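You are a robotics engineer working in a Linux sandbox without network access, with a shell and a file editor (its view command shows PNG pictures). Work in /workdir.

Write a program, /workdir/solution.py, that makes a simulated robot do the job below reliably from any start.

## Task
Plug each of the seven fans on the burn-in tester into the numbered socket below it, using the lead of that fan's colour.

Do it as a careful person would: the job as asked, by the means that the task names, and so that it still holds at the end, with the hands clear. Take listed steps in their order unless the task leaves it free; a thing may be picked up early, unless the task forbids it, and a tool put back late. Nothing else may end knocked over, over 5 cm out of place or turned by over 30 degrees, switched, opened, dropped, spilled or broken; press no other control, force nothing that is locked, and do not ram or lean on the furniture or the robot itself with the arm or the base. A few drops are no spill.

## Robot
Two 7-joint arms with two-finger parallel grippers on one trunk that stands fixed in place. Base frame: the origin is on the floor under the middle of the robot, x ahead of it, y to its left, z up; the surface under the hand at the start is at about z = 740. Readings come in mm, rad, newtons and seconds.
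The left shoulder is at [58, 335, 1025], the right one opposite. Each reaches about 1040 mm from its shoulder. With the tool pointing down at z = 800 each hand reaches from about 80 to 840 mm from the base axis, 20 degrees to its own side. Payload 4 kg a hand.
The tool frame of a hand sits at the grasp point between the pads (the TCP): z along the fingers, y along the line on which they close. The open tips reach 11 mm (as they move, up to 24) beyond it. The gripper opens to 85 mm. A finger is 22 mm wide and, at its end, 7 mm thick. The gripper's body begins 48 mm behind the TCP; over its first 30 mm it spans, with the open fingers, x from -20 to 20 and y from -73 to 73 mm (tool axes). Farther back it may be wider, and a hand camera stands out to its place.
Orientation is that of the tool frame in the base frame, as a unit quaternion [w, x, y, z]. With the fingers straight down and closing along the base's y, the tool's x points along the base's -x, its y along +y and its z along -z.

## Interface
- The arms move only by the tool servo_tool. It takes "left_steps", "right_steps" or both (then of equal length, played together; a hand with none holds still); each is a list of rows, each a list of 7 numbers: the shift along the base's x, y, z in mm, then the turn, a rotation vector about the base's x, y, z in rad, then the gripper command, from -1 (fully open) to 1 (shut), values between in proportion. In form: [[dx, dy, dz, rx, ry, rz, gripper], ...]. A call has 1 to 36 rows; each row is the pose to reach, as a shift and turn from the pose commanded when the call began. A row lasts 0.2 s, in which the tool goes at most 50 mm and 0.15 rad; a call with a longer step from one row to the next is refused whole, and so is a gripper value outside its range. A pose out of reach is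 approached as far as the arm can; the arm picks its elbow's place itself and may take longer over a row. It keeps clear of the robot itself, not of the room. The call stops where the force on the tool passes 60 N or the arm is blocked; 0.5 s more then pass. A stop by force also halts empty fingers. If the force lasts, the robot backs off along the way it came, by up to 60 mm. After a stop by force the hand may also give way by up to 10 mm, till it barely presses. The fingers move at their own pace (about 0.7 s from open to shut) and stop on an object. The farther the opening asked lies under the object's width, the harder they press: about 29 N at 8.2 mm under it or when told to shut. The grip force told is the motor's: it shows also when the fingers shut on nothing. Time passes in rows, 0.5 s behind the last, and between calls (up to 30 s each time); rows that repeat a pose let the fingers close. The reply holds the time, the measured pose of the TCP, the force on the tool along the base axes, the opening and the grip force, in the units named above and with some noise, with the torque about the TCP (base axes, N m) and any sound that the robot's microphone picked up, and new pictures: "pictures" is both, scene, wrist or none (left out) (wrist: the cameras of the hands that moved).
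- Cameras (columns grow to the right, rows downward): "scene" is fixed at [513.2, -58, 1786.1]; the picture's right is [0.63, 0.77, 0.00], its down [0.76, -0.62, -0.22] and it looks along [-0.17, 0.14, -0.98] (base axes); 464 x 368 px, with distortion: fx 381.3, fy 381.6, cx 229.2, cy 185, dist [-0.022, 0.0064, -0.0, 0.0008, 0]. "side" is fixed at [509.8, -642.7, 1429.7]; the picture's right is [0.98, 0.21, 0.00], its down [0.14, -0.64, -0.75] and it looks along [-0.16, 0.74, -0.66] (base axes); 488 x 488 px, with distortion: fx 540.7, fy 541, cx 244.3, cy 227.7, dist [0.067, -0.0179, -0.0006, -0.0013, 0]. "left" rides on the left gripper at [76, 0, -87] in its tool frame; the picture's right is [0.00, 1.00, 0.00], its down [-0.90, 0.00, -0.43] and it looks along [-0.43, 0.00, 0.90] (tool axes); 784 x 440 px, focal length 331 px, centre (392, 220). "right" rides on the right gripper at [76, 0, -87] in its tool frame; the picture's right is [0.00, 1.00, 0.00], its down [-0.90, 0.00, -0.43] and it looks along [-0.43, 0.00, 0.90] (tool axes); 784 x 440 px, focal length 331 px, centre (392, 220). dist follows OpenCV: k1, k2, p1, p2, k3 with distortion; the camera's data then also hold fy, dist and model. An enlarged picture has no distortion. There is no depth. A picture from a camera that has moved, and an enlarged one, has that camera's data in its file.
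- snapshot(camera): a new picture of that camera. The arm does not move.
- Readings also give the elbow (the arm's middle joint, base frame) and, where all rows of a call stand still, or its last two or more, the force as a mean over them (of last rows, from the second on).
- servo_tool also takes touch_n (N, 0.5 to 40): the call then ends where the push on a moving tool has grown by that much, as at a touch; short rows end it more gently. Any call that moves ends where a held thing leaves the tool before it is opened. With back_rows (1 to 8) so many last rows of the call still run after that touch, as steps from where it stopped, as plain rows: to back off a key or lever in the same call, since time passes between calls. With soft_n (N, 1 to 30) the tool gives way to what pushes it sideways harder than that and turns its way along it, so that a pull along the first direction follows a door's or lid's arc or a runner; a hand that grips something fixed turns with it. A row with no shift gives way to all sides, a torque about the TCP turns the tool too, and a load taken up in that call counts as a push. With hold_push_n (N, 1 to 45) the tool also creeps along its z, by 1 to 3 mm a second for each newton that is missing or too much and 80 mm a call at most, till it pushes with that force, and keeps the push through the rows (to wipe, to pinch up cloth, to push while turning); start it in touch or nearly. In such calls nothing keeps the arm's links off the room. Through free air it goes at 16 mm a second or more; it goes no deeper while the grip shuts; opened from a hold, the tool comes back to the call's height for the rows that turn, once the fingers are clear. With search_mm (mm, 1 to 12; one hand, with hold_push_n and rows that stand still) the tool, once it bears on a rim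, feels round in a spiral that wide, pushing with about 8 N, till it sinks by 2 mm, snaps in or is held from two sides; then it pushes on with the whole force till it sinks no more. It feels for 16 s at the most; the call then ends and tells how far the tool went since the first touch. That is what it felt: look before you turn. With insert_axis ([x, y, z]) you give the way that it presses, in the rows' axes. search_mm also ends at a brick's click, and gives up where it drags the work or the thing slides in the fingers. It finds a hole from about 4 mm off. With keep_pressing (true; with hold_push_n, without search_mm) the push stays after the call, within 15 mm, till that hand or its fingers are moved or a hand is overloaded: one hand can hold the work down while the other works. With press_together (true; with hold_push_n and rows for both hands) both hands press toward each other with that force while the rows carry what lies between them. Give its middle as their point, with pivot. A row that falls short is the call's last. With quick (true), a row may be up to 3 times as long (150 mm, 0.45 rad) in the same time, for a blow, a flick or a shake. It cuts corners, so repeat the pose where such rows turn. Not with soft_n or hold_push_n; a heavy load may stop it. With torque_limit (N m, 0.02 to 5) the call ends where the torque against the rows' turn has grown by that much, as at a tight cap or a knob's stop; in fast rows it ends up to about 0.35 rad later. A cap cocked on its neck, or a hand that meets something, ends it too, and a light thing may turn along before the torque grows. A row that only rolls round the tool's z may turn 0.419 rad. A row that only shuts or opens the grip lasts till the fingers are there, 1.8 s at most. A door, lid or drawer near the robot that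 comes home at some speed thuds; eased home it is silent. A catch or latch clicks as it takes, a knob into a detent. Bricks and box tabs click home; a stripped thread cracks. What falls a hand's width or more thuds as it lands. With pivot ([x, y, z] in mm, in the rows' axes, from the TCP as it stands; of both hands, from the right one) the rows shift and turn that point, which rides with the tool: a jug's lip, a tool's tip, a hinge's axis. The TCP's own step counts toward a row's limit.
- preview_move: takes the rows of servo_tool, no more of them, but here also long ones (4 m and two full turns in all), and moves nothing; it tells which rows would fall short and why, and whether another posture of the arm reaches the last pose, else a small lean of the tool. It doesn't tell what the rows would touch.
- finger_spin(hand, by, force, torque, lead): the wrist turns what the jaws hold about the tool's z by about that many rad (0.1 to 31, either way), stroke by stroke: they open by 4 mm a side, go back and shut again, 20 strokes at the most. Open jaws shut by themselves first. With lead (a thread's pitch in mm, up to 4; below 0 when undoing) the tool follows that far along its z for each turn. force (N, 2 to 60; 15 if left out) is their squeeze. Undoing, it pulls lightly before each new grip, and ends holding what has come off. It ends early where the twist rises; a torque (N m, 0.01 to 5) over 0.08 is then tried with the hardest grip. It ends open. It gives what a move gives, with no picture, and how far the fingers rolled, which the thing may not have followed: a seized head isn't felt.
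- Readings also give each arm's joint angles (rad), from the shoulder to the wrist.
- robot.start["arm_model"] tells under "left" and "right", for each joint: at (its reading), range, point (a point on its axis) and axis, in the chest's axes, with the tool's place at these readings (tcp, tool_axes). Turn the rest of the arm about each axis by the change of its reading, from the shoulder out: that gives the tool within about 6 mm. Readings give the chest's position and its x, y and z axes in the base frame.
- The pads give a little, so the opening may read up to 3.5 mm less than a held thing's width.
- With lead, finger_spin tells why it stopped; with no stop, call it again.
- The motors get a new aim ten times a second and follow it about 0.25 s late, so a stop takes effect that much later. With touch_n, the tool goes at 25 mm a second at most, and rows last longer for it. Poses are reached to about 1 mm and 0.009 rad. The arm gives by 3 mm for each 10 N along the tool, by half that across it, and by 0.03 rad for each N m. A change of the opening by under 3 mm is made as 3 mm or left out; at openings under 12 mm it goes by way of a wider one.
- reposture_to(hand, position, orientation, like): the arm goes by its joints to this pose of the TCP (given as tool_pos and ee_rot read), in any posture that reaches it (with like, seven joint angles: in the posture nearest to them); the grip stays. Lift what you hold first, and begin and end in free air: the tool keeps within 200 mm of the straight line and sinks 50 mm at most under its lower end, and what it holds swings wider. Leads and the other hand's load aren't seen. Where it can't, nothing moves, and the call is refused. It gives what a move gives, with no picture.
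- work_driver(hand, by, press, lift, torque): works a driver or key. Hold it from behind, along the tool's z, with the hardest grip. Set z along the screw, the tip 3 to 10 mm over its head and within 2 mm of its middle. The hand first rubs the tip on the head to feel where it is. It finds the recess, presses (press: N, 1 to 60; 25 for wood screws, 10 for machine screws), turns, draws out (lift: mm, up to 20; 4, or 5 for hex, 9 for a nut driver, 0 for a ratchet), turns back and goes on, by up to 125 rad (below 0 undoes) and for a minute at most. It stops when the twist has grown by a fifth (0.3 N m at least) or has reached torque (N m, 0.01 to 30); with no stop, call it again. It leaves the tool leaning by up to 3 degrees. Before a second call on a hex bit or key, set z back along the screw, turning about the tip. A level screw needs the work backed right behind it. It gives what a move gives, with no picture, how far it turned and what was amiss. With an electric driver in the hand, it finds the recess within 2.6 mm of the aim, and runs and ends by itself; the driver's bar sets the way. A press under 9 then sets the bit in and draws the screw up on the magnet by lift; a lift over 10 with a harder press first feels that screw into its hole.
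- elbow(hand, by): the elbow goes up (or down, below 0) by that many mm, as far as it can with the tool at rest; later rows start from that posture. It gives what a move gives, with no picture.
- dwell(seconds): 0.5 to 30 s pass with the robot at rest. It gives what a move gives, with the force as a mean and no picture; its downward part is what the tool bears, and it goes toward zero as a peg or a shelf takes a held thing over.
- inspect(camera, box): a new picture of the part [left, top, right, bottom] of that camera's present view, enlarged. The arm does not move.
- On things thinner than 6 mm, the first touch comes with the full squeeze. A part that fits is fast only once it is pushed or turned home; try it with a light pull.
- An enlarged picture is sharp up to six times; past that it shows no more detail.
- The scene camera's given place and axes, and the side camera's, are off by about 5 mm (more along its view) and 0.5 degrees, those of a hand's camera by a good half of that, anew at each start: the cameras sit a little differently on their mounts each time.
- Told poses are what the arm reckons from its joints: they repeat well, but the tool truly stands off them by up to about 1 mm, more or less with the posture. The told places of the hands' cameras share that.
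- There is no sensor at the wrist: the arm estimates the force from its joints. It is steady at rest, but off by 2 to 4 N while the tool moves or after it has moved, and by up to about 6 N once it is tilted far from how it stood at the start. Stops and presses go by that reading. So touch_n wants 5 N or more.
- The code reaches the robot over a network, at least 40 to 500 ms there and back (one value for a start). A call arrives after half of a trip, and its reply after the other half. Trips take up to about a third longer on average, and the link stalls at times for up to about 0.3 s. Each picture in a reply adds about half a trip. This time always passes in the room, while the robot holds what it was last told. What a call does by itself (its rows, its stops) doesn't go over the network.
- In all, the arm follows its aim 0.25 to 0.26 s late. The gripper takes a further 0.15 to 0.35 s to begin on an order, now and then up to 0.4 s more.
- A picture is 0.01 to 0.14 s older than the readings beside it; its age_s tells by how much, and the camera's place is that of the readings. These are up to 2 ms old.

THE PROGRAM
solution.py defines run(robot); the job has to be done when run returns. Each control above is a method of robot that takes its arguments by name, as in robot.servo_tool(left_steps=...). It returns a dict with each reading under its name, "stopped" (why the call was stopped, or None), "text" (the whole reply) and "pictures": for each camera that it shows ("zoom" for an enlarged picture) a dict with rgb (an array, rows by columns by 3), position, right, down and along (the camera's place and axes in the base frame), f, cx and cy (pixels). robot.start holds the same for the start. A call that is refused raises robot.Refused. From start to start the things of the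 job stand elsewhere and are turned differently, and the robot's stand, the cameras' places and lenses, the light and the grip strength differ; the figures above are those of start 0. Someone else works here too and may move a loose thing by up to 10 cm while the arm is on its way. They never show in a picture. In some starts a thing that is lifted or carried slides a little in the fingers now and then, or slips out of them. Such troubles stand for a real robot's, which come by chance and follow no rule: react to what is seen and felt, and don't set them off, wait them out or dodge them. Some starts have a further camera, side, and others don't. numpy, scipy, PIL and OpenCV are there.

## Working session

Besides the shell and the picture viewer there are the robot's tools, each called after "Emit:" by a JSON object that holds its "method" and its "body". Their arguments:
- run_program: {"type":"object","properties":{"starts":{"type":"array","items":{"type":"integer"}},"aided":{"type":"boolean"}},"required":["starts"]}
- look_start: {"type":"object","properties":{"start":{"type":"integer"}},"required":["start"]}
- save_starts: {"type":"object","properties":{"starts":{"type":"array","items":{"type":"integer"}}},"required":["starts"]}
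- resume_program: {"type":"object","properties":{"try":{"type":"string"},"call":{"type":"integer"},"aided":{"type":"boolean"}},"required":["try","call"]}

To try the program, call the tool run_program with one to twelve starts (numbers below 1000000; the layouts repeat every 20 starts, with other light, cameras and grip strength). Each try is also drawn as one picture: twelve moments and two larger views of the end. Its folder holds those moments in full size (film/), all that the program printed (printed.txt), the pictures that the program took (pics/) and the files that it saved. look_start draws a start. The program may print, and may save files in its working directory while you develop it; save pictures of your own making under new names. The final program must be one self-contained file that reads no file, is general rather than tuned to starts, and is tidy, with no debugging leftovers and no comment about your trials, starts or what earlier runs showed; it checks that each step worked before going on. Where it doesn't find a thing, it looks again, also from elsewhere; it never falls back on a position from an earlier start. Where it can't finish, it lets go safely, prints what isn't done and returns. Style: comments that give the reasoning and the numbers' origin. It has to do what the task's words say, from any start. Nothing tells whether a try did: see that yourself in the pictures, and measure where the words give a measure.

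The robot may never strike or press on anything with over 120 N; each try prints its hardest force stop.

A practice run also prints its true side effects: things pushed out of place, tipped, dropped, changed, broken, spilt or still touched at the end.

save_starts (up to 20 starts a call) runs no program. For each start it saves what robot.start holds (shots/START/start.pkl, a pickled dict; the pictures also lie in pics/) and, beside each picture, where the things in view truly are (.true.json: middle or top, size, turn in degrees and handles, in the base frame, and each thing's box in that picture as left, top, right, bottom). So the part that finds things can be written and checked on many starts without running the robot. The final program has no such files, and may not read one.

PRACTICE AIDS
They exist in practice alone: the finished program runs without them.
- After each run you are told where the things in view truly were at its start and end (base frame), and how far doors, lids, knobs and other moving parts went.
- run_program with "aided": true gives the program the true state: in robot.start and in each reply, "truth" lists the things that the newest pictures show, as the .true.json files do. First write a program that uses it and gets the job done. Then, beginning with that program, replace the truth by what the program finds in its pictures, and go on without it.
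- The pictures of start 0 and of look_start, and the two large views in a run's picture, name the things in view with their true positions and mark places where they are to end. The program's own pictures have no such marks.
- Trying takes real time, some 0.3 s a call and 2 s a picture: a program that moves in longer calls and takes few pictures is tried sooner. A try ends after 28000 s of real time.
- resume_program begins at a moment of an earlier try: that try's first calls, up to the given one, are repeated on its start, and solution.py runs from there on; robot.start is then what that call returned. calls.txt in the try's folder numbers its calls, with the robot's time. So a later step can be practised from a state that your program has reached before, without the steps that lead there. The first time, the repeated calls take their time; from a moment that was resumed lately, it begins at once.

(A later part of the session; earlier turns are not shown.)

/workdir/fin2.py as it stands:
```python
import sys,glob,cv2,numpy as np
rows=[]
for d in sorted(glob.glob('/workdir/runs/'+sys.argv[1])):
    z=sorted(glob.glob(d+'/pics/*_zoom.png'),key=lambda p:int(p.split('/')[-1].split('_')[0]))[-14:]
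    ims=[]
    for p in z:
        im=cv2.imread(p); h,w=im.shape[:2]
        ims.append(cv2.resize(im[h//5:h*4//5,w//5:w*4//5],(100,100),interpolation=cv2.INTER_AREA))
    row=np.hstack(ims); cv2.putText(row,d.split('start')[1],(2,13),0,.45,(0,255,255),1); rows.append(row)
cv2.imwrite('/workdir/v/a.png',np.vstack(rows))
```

View /workdir/v/a.png

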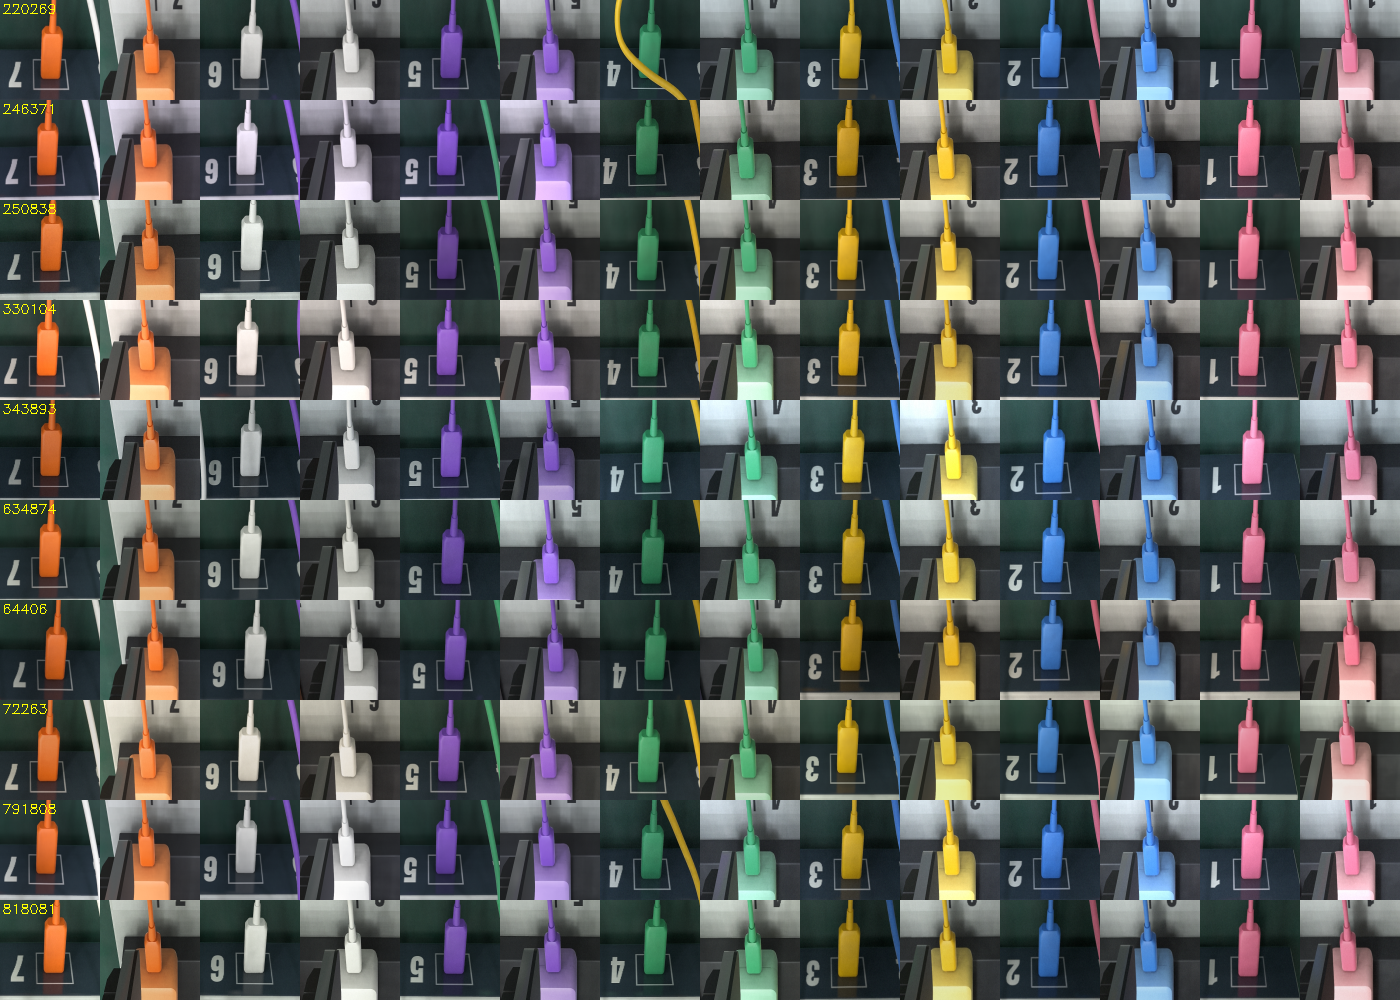

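Emit:
{"method": "run_program", "body": {"starts": [477157,671622,184459,389725,534516,648092,171727,72980,178975,29750]}}

```text
start 477157: the program ran to its end; ended at 840 s after 541 calls; force stops 0; side effects: none; picture: runs/040_start477157/film.png
truly, at the start (base frame, mm): test lead middle [429.0, 340.0, 742.0]; wide plug middle [507.0, 336.0, 744.0], turned -108.0 degrees; small plug middle [494.0, 298.0, 744.0], turned -108.0 degrees; test lead middle [418.0, 156.0, 742.0]; wide plug middle [473.0, 212.0, 744.0], turned -60.0 degrees; small plug middle [494.0, 178.0, 744.0], turned -59.0 degrees; test lead middle [398.0, 131.0, 744.0]; wide plug middle [476.0, 129.0, 745.0], turned -106.0 degrees; small plug middle [465.0, 90.0, 744.0], turned -109.0 degrees; test lead middle [385.0, 14.0, 742.0]; wide plug middle [458.0, 42.0, 744.0], turned -84.0 degrees; small plug middle [462.0, 2.0, 744.0], turned -84.0 degrees; test lead middle [421.0, -41.0, 742.0]; wide plug middle [499.0, -35.0, 744.0], turned -100.0 degrees; small plug middle [492.0, -74.0, 744.0], turned -100.0 degrees; test lead middle [361.0, -133.0, 742.0]
truly, at the end (base frame, mm): test lead middle [480.0, 252.0, 798.0]; wide plug middle [524.0, 290.0, 770.0], turned -90.0 degrees; small plug middle [574.0, 250.0, 822.0], turned -90.0 degrees; test lead middle [479.0, 174.0, 801.0]; wide plug middle [524.0, 210.0, 770.0], turned -90.0 degrees; small plug middle [574.0, 170.0, 822.0], turned -90.0 degrees; test lead middle [479.0, 92.0, 797.0]; wide plug middle [524.0, 130.0, 770.0], turned -90.0 degrees; small plug middle [574.0, 90.0, 822.0], turned -90.0 degrees; test lead middle [480.0, 12.0, 798.0]; wide plug middle [524.0, 50.0, 770.0], turned -90.0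 degrees; small plug middle [574.0, 10.0, 822.0], turned -90.0 degrees; test lead middle [479.0, -67.0, 797.0]; wide plug middle [524.0, -30.0, 770.0], turned -90.0 degrees; small plug middle [574.0, -70.0, 822.0], turned -90.0 degrees; test lead middle [480.0, -148.0, 797.0]
Trouble with the blue lead: it did not snap in.
All seven fans are plugged in.

start 671622: the program ran to its end; ended at 792 s after 489 calls; force stops 0; side effects: none; picture: runs/040_start671622/film.png
truly, at the start (base frame, mm): test lead middle [493.0, 320.0, 742.0]; wide plug middle [572.0, 328.0, 744.0], turned -100.0 degrees; small plug middle [565.0, 288.0, 744.0], turned -100.0 degrees; test lead middle [497.0, 199.0, 742.0]; wide plug middle [574.0, 216.0, 744.0], turned -92.0 degrees; small plug middle [573.0, 176.0, 744.0], turned -92.0 degrees; test lead middle [527.0, 120.0, 742.0]; wide plug middle [603.0, 144.0, 744.0], turned -87.0 degrees; small plug middle [605.0, 104.0, 744.0], turned -87.0 degrees; test lead middle [511.0, 66.0, 742.0]; wide plug middle [590.0, 66.0, 744.0], turned -105.0 degrees; small plug middle [580.0, 28.0, 744.0], turned -105.0 degrees; test lead middle [450.0, -63.0, 742.0]; wide plug middle [525.0, -38.0, 744.0], turned -86.0 degrees; small plug middle [527.0, -78.0, 744.0], turned -86.0 degrees; test lead middle [511.0, -108.0, 742.0]
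truly, at the end (base frame, mm): test lead middle [580.0, 252.0, 797.0]; wide plug middle [624.0, 290.0, 770.0], turned -90.0 degrees; small plug middle [674.0, 250.0, 822.0], turned -90.0 degrees; test lead middle [580.0, 172.0, 798.0]; wide plug middle [624.0, 210.0, 770.0], turned -90.0 degrees; small plug middle [674.0, 170.0, 822.0], turned -90.0 degrees; test lead middle [579.0, 93.0, 798.0]; wide plug middle [624.0, 130.0, 770.0], turned -90.0 degrees; small plug middle [674.0, 90.0, 822.0], turned -90.0 degrees; test lead middle [580.0, 13.0, 798.0]; wide plug middle [624.0, 50.0, 770.0], turned -90.0 degrees; small plug middle [674.0, 10.0, 822.0], turned -90.0 degrees; test lead middle [579.0, -67.0, 797.0]; wide plug middle [624.0, -30.0, 770.0], turned -90.0 degrees; small plug middle [674.0, -70.0, 822.0], turned -90.0 degrees; test lead middle [581.0, -151.0, 798.0]
All seven fans are plugged in.

start 184459: the program ran to its end; ended at 769 s after 500 calls; force stops 0; side effects: none; picture: runs/040_start184459/film.png
truly, at the start (base frame, mm): test lead middle [296.0, 262.0, 742.0]; wide plug middle [375.0, 256.0, 744.0], turned -110.0 degrees; small plug middle [361.0, 218.0, 744.0], turned -110.0 degrees; test lead middle [238.0, 144.0, 742.0]; wide plug middle [316.0, 155.0, 744.0], turned -97.0 degrees; small plug middle [311.0, 115.0, 744.0], turned -97.0 degrees; test lead middle [302.0, 99.0, 742.0]; wide plug middle [383.0, 97.0, 744.0], turned -127.0 degrees; small plug middle [359.0, 65.0, 744.0], turned -127.0 degrees; test lead middle [301.0, 6.0, 742.0]; wide plug middle [380.0, 9.0, 744.0], turned -103.0 degrees; small plug middle [370.0, -30.0, 744.0], turned -103.0 degrees; test lead middle [296.0, -114.0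, 742.0]; wide plug middle [371.0, -87.0, 744.0], turned -85.0 degrees; small plug middle [374.0, -127.0, 744.0], turned -85.0 degrees; test lead middle [243.0, -164.0, 742.0]
truly, at the end (base frame, mm): test lead middle [380.0, 202.0, 797.0]; wide plug middle [424.0, 240.0, 770.0], turned -90.0 degrees; small plug middle [474.0, 200.0, 822.0], turned -90.0 degrees; test lead middle [380.0, 122.0, 797.0]; wide plug middle [424.0, 160.0, 770.0], turned -90.0 degrees; small plug middle [474.0, 120.0, 822.0], turned -90.0 degrees; test lead middle [394.0, 24.0, 797.0]; wide plug middle [424.0, 80.0, 770.0], turned -90.0 degrees; small plug middle [474.0, 40.0, 822.0], turned -90.0 degrees; test lead middle [380.0, -37.0, 797.0]; wide plug middle [424.0, 0.0, 770.0], turned -90.0 degrees; small plug middle [474.0, -40.0, 822.0], turned -90.0 degrees; test lead middle [379.0, -117.0, 798.0]; wide plug middle [424.0, -80.0, 770.0], turned -90.0 degrees; small plug middle [474.0, -120.0, 822.0], turned -90.0 degrees; test lead middle [380.0, -198.0, 797.0]
All seven fans are plugged in.

start 389725: the program ran to its end; ended at 801 s after 473 calls; force stops 0; side effects: none; picture: runs/040_start389725/film.png
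truly, at the start (base frame, mm): test lead middle [365.0, 226.0, 742.0]; wide plug middle [442.0, 244.0, 744.0], turned -92.0 degrees; small plug middle [440.0, 204.0, 744.0], turned -92.0 degrees; test lead middle [310.0, 92.0, 742.0]; wide plug middle [388.0, 106.0, 744.0], turned -95.0 degrees; small plug middle [384.0, 67.0, 744.0], turned -95.0 degrees; test lead middle [411.0, 68.0, 742.0]; wide plug middle [489.0, 82.0, 744.0], turned -95.0 degrees; small plug middle [485.0, 42.0, 744.0], turned -95.0 degrees; test lead middle [390.0, -24.0, 742.0]; wide plug middle [466.0, -1.0, 744.0], turned -89.0 degrees; small plug middle [467.0, -41.0, 744.0], turned -89.0 degrees; test lead middle [391.0, -108.0, 742.0]; wide plug middle [467.0, -84.0, 744.0], turned -87.0 degrees; small plug middle [469.0, -124.0, 744.0], turned -87.0 degrees; test lead middle [396.0, -177.0, 742.0]
truly, at the end (base frame, mm): test lead middle [480.0, 202.0, 797.0]; wide plug middle [524.0, 240.0, 770.0], turned -90.0 degrees; small plug middle [574.0, 200.0, 822.0], turned -90.0 degrees; test lead middle [480.0, 122.0, 798.0]; wide plug middle [524.0, 160.0, 770.0], turned -90.0 degrees; small plug middle [574.0, 120.0, 822.0], turned -90.0 degrees; test lead middle [479.0, 42.0, 797.0]; wide plug middle [524.0, 80.0, 770.0], turned -90.0 degrees; small plug middle [574.0, 40.0, 822.0], turned -90.0 degrees; test lead middle [480.0, -38.0, 797.0]; wide plug middle [524.0, 0.0, 770.0], turned -90.0 degrees; small plug middle [574.0, -40.0, 822.0], turned -90.0 degrees; test lead middle [479.0, -117.0, 797.0]; wide plug middle [524.0, -80.0, 770.0], turned -90.0 degrees; small plug middle [574.0, -120.0, 822.0], turned -90.0 degrees; test lead middle [480.0, -198.0, 797.0]
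All seven fans are plugged in.

start 534516: the program ran to its end; ended at 687 s after 407 calls; force stops 0; side effects: none; picture: runs/040_start534516/film.png
truly, at the start (base frame, mm): test lead middle [325.0, 387.0, 742.0]; wide plug middle [394.0, 426.0, 744.0], turned -75.0 degrees; small plug middle [404.0, 387.0, 744.0], turned -75.0 degrees; test lead middle [279.0, 305.0, 742.0]; wide plug middle [357.0, 316.0, 744.0], turned -97.0 degrees; small plug middle [352.0, 277.0, 744.0], turned -97.0 degrees; test lead middle [316.0, 175.0, 742.0]; wide plug middle [369.0, 226.0, 744.0], turned -68.0 degrees; small plug middle [397.0, 195.0, 744.0], turned -64.0 degrees; test lead middle [314.0, 151.0, 745.0]; wide plug middle [395.0, 143.0, 745.0], turned -110.0 degrees; small plug middle [377.0, 107.0, 744.0], turned -109.0 degrees; test lead middle [309.0, 65.0, 742.0]; wide plug middle [388.0, 67.0, 744.0], turned -103.0 degrees; small plug middle [379.0, 28.0, 744.0], turned -103.0 degrees; test lead middle [301.0, -38.0, 742.0]
truly, at the end (base frame, mm): test lead middle [380.0, 352.0, 798.0]; wide plug middle [424.0, 390.0, 770.0], turned -90.0 degrees; small plug middle [474.0, 350.0, 822.0], turned -90.0 degrees; test lead middle [380.0, 273.0, 797.0]; wide plug middle [424.0, 310.0, 770.0], turned -90.0 degrees; small plug middle [474.0, 270.0, 822.0], turned -90.0 degrees; test lead middle [379.0, 193.0, 797.0]; wide plug middle [424.0, 230.0, 770.0], turned -90.0 degrees; small plug middle [474.0, 190.0, 822.0], turned -90.0 degrees; test lead middle [380.0, 112.0, 798.0]; wide plug middle [424.0, 150.0, 770.0], turned -90.0 degrees; small plug middle [474.0, 110.0, 822.0], turned -90.0 degrees; test lead middle [379.0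, 32.0, 797.0]; wide plug middle [424.0, 70.0, 770.0], turned -90.0 degrees; small plug middle [474.0, 30.0, 822.0], turned -90.0 degrees; test lead middle [380.0, -48.0, 797.0]
All seven fans are plugged in.

start 648092: the program ran to its end; ended at 765 s after 493 calls; force stops 0; side effects: none; picture: runs/040_start648092/film.png
truly, at the start (base frame, mm): test lead middle [475.0, 382.0, 742.0]; wide plug middle [551.0, 405.0, 744.0], turned -88.0 degrees; small plug middle [552.0, 365.0, 744.0], turned -88.0 degrees; test lead middle [444.0, 281.0, 742.0]; wide plug middle [513.0, 319.0, 744.0], turned -76.0 degrees; small plug middle [523.0, 281.0, 744.0], turned -76.0 degrees; test lead middle [395.0, 173.0, 742.0]; wide plug middle [474.0, 169.0, 744.0], turned -107.0 degrees; small plug middle [462.0, 131.0, 744.0], turned -107.0 degrees; test lead middle [467.0, 102.0, 742.0]; wide plug middle [545.0, 124.0, 744.0], turned -97.0 degrees; small plug middle [540.0, 84.0, 744.0], turned -97.0 degrees; test lead middle [421.0, 0.0, 742.0]; wide plug middle [498.0, 19.0, 744.0], turned -90.0 degrees; small plug middle [497.0, -21.0, 744.0], turned -90.0 degrees; test lead middle [403.0, -67.0, 742.0]
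truly, at the end (base frame, mm): test lead middle [530.0, 302.0, 797.0]; wide plug middle [574.0, 340.0, 770.0], turned -90.0 degrees; small plug middle [624.0, 300.0, 822.0], turned -90.0 degrees; test lead middle [530.0, 222.0, 797.0]; wide plug middle [574.0, 260.0, 770.0], turned -90.0 degrees; small plug middle [624.0, 220.0, 822.0], turned -90.0 degrees; test lead middle [529.0, 142.0, 797.0]; wide plug middle [574.0, 180.0, 770.0], turned -90.0 degrees; small plug middle [624.0, 140.0, 822.0], turned -90.0 degrees; test lead middle [534.0, 54.0, 797.0]; wide plug middle [574.0, 100.0, 770.0], turned -90.0 degrees; small plug middle [624.0, 60.0, 822.0], turned -90.0 degrees; test lead middle [529.0, -17.0, 797.0]; wide plug middle [574.0, 20.0, 770.0], turned -90.0 degrees; small plug middle [624.0, -20.0, 822.0], turned -90.0 degrees; test lead middle [530.0, -97.0, 797.0]
All seven fans are plugged in.

start 171727: the program ran to its end; ended at 811 s after 447 calls; force stops 0; side effects: none; picture: runs/040_start171727/film.png
truly, at the start (base frame, mm): test lead middle [393.0, 230.0, 742.0]; wide plug middle [443.0, 292.0, 744.0], turned -53.0 degrees; small plug middle [466.0, 259.0, 744.0], turned -54.0 degrees; test lead middle [375.0, 188.0, 744.0]; wide plug middle [450.0, 211.0, 745.0], turned -89.0 degrees; small plug middle [452.0, 170.0, 744.0], turned -90.0 degrees; test lead middle [396.0, 126.0, 742.0]; wide plug middle [475.0, 132.0, 744.0], turned -100.0 degrees; small plug middle [468.0, 93.0, 744.0], turned -100.0 degrees; test lead middle [374.0, 46.0, 742.0]; wide plug middle [453.0, 45.0, 744.0], turned -106.0 degrees; small plug middle [441.0, 6.0, 744.0], turned -106.0 degrees; test lead middle [372.0, -47.0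, 742.0]; wide plug middle [450.0, -37.0, 744.0], turned -98.0 degrees; small plug middle [445.0, -77.0, 744.0], turned -98.0 degrees; test lead middle [351.0, -119.0, 742.0]
truly, at the end (base frame, mm): test lead middle [480.0, 252.0, 798.0]; wide plug middle [524.0, 290.0, 770.0], turned -90.0 degrees; small plug middle [574.0, 250.0, 822.0], turned -90.0 degrees; test lead middle [480.0, 172.0, 798.0]; wide plug middle [524.0, 210.0, 770.0], turned -90.0 degrees; small plug middle [574.0, 170.0, 822.0], turned -90.0 degrees; test lead middle [479.0, 92.0, 797.0]; wide plug middle [524.0, 130.0, 770.0], turned -90.0 degrees; small plug middle [574.0, 90.0, 822.0], turned -90.0 degrees; test lead middle [480.0, 12.0, 797.0]; wide plug middle [524.0, 50.0, 770.0], turned -90.0 degrees; small plug middle [574.0, 10.0, 822.0], turned -90.0 degrees; test lead middle [479.0, -67.0, 797.0]; wide plug middle [524.0, -30.0, 770.0], turned -90.0 degrees; small plug middle [574.0, -70.0, 822.0], turned -90.0 degrees; test lead middle [480.0, -148.0, 797.0]
All seven fans are plugged in.

start 72980: the program ran to its end; ended at 662 s after 431 calls; force stops 0; side effects: none; picture: runs/040_start72980/film.png
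truly, at the start (base frame, mm): test lead middle [360.0, 316.0, 742.0]; wide plug middle [433.0, 345.0, 744.0], turned -83.0 degrees; small plug middle [438.0, 306.0, 744.0], turned -83.0 degrees; test lead middle [369.0, 179.0, 742.0]; wide plug middle [439.0, 215.0, 744.0], turned -78.0 degrees; small plug middle [447.0, 176.0, 744.0], turned -78.0 degrees; test lead middle [358.0, 111.0, 742.0]; wide plug middle [436.0, 128.0, 744.0], turned -92.0 degrees; small plug middle [434.0, 88.0, 744.0], turned -92.0 degrees; test lead middle [342.0, 19.0, 742.0]; wide plug middle [416.0, 48.0, 744.0], turned -84.0 degrees; small plug middle [420.0, 8.0, 744.0], turned -84.0 degrees; test lead middle [316.0, -73.0, 742.0]; wide plug middle [386.0, -36.0, 744.0], turned -77.0 degrees; small plug middle [395.0, -75.0, 744.0], turned -77.0 degrees; test lead middle [340.0, -140.0, 742.0]
truly, at the end (base frame, mm): test lead middle [430.0, 252.0, 798.0]; wide plug middle [474.0, 290.0, 770.0], turned -90.0 degrees; small plug middle [524.0, 250.0, 822.0], turned -90.0 degrees; test lead middle [430.0, 172.0, 798.0]; wide plug middle [474.0, 210.0, 770.0], turned -90.0 degrees; small plug middle [524.0, 170.0, 822.0], turned -90.0 degrees; test lead middle [429.0, 92.0, 797.0]; wide plug middle [474.0, 130.0, 770.0], turned -90.0 degrees; small plug middle [524.0, 90.0, 822.0], turned -90.0 degrees; test lead middle [430.0, 12.0, 797.0]; wide plug middle [474.0, 50.0, 770.0], turned -90.0 degrees; small plug middle [524.0, 10.0, 822.0], turned -90.0 degrees; test lead middle [429.0, -67.0, 797.0]; wide plug middle [474.0, -30.0, 770.0], turned -90.0 degrees; small plug middle [524.0, -70.0, 822.0], turned -90.0 degrees; test lead middle [430.0, -148.0, 798.0]
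All seven fans are plugged in.

start 178975: the program ran to its end; ended at 965 s after 581 calls; force stops 0; side effects: none; picture: runs/040_start178975/film.png
truly, at the start (base frame, mm): test lead middle [431.0, 300.0, 742.0]; wide plug middle [507.0, 281.0, 744.0], turned -119.0 degrees; small plug middle [488.0, 246.0, 744.0], turned -119.0 degrees; test lead middle [399.0, 156.0, 742.0]; wide plug middle [478.0, 164.0, 744.0], turned -99.0 degrees; small plug middle [471.0, 124.0, 744.0], turned -99.0 degrees; test lead middle [390.0, 33.0, 744.0]; wide plug middle [454.0, 82.0, 744.0], turned -66.0 degrees; small plug middle [466.0, 46.0, 744.0], turned -68.0 degrees; test lead middle [393.0, -19.0, 744.0]; wide plug middle [468.0, 0.0, 745.0], turned -90.0 degrees; small plug middle [470.0, -39.0, 744.0], turned -91.0 degrees; test lead middle [419.0, -82.0, 742.0]; wide plug middle [498.0, -85.0, 744.0], turned -107.0 degrees; small plug middle [486.0, -124.0, 744.0], turned -107.0 degrees; test lead middle [389.0, -190.0, 742.0]
truly, at the end (base frame, mm): test lead middle [480.0, 202.0, 798.0]; wide plug middle [524.0, 240.0, 770.0], turned -90.0 degrees; small plug middle [574.0, 200.0, 822.0], turned -90.0 degrees; test lead middle [480.0, 122.0, 797.0]; wide plug middle [524.0, 160.0, 770.0], turned -90.0 degrees; small plug middle [574.0, 120.0, 822.0], turned -90.0 degrees; test lead middle [479.0, 42.0, 797.0]; wide plug middle [524.0, 80.0, 770.0], turned -90.0 degrees; small plug middle [574.0, 40.0, 822.0], turned -90.0 degrees; test lead middle [480.0, -37.0, 797.0]; wide plug middle [524.0, 0.0, 770.0], turned -90.0 degrees; small plug middle [574.0, -40.0, 822.0], turned -90.0 degrees; test lead middle [480.0, -117.0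, 797.0]; wide plug middle [524.0, -80.0, 770.0], turned -90.0 degrees; small plug middle [574.0, -120.0, 822.0], turned -90.0 degrees; test lead middle [480.0, -197.0, 797.0]
All seven fans are plugged in.

start 29750: the program ran to its end; ended at 1195 s after 695 calls; force stops 0; side effects: none; picture: runs/040_start29750/film.png
truly, at the start (base frame, mm): test lead middle [408.0, 381.0, 742.0]; wide plug middle [483.0, 403.0, 744.0], turned -89.0 degrees; small plug middle [484.0, 363.0, 744.0], turned -89.0 degrees; test lead middle [454.0, 258.0, 742.0]; wide plug middle [519.0, 304.0, 744.0], turned -70.0 degrees; small plug middle [532.0, 267.0, 744.0], turned -70.0 degrees; test lead middle [410.0, 192.0, 742.0]; wide plug middle [481.0, 227.0, 744.0], turned -79.0 degrees; small plug middle [488.0, 187.0, 744.0], turned -79.0 degrees; test lead middle [422.0, 115.0, 742.0]; wide plug middle [495.0, 145.0, 744.0], turned -83.0 degrees; small plug middle [500.0, 105.0, 744.0], turned -83.0 degrees; test lead middle [397.0, 42.0, 744.0]; wide plug middle [473.0, 70.0, 744.0], turned -85.0 degrees; small plug middle [474.0, 30.0, 744.0], turned -84.0 degrees; test lead middle [395.0, -5.0, 743.0]
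truly, at the end (base frame, mm): test lead middle [530.0, 352.0, 798.0]; wide plug middle [574.0, 390.0, 770.0], turned -90.0 degrees; small plug middle [624.0, 350.0, 822.0], turned -90.0 degrees; test lead middle [530.0, 272.0, 797.0]; wide plug middle [574.0, 310.0, 770.0], turned -90.0 degrees; small plug middle [624.0, 270.0, 822.0], turned -90.0 degrees; test lead middle [529.0, 192.0, 797.0]; wide plug middle [574.0, 230.0, 770.0], turned -90.0 degrees; small plug middle [624.0, 190.0, 822.0], turned -90.0 degrees; test lead middle [530.0, 112.0, 797.0]; wide plug middle [574.0, 150.0, 770.0], turned -90.0 degrees; small plug middle [624.0, 110.0, 822.0], turned -90.0 degrees; test lead middle [529.0, 32.0, 797.0]; wide plug middle [574.0, 70.0, 770.0], turned -90.0 degrees; small plug middle [624.0, 30.0, 822.0], turned -90.0 degrees; test lead middle [530.0, -48.0, 797.0]
All seven fans are plugged in.
```

```bash
cd /workdir && python fin2.py '040_*'; d=runs/040_start477157; head -5 $d/calls.txt | cut -c1-250; wc -l $d/calls.txt; grep -c -i 'snap' $d/calls.txt
```

```text
1 1.9 s servo_tool
2 3.8 s servo_tool
3 16.6 s reposture_to
4 26.2 s reposture_to
5 27.4 s servo_tool
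541 runs/040_start477157/calls.txt
0
```

View /workdir/v/a.png

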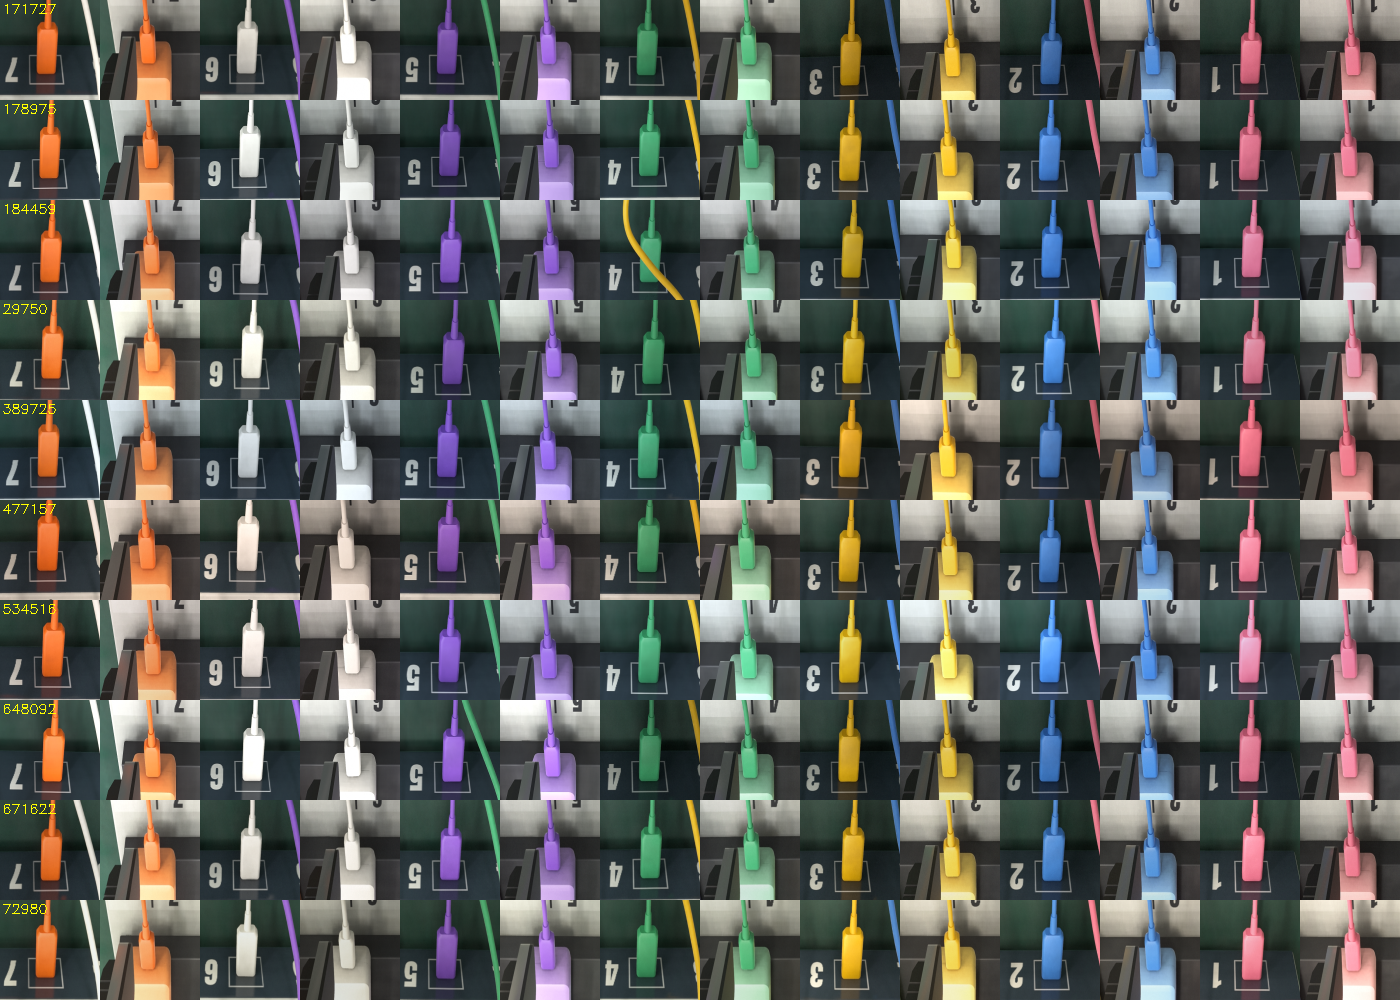

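```bash
cd /workdir && python - <<'E'
import glob,cv2,numpy as np
d='runs/040_start477157'
z=sorted(glob.glob(d+'/pics/*_zoom.png'),key=lambda p:int(p.split('/')[-1].split('_')[0]))
ims=[]
for p in z[:-14]:
    im=cv2.imread(p); h,w=im.shape[:2]
    c=cv2.cvtColor(im[h//3:2*h//3,w//3:2*w//3],cv2.COLOR_BGR2HSV)
    if ((abs(c[...,0].astype(int)-107)<8)&(c[...,1]>120)&(c[...,2]>70)).mean()>0.08:
        t=cv2.resize(im,(int(260*w/h),260),interpolation=cv2.INTER_AREA); t=t[:,(t.shape[1]-260)//2:][:,:260].copy()
        cv2.putText(t,p.split('/')[-1][:-9],(3,18),0,.6,(0,255,255),2); ims.append(t)
while len(ims)%5: ims.append(ims[0]*0)
cv2.imwrite('v/a.png',np.vstack([np.hstack(ims[i:i+5]) for i in range(0,len(ims),5)]))
E
```

```text
(no output)
```

View /workdir/v/a.png

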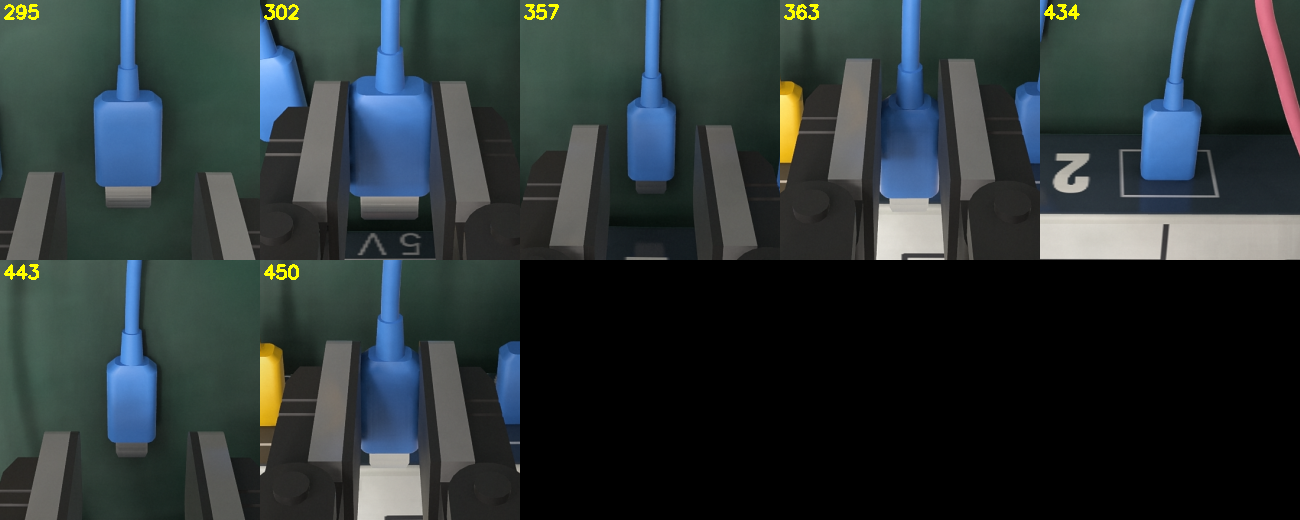

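```bash
cd /workdir && md5sum solution.py runs/039_start791808/solution.py runs/040_start29750/solution.py && grep -c '#D\|truth\|open(' solution.py; tail -12 solution.py
```

```text
892dc8a3d330154e4920ec9dd8e060aa  solution.py
892dc8a3d330154e4920ec9dd8e060aa  runs/039_start791808/solution.py
892dc8a3d330154e4920ec9dd8e060aa  runs/040_start29750/solution.py
0
            print("Not plugged in:", "; ".join(undone) + ".")
        else:
            print("All seven fans are plugged in.")


def run(robot):
    job = Job(robot)
    try:
        job.run()
    except FAILED_STEP as trouble:
        print(f"Stopped: {trouble}.")
    job.finish()
```

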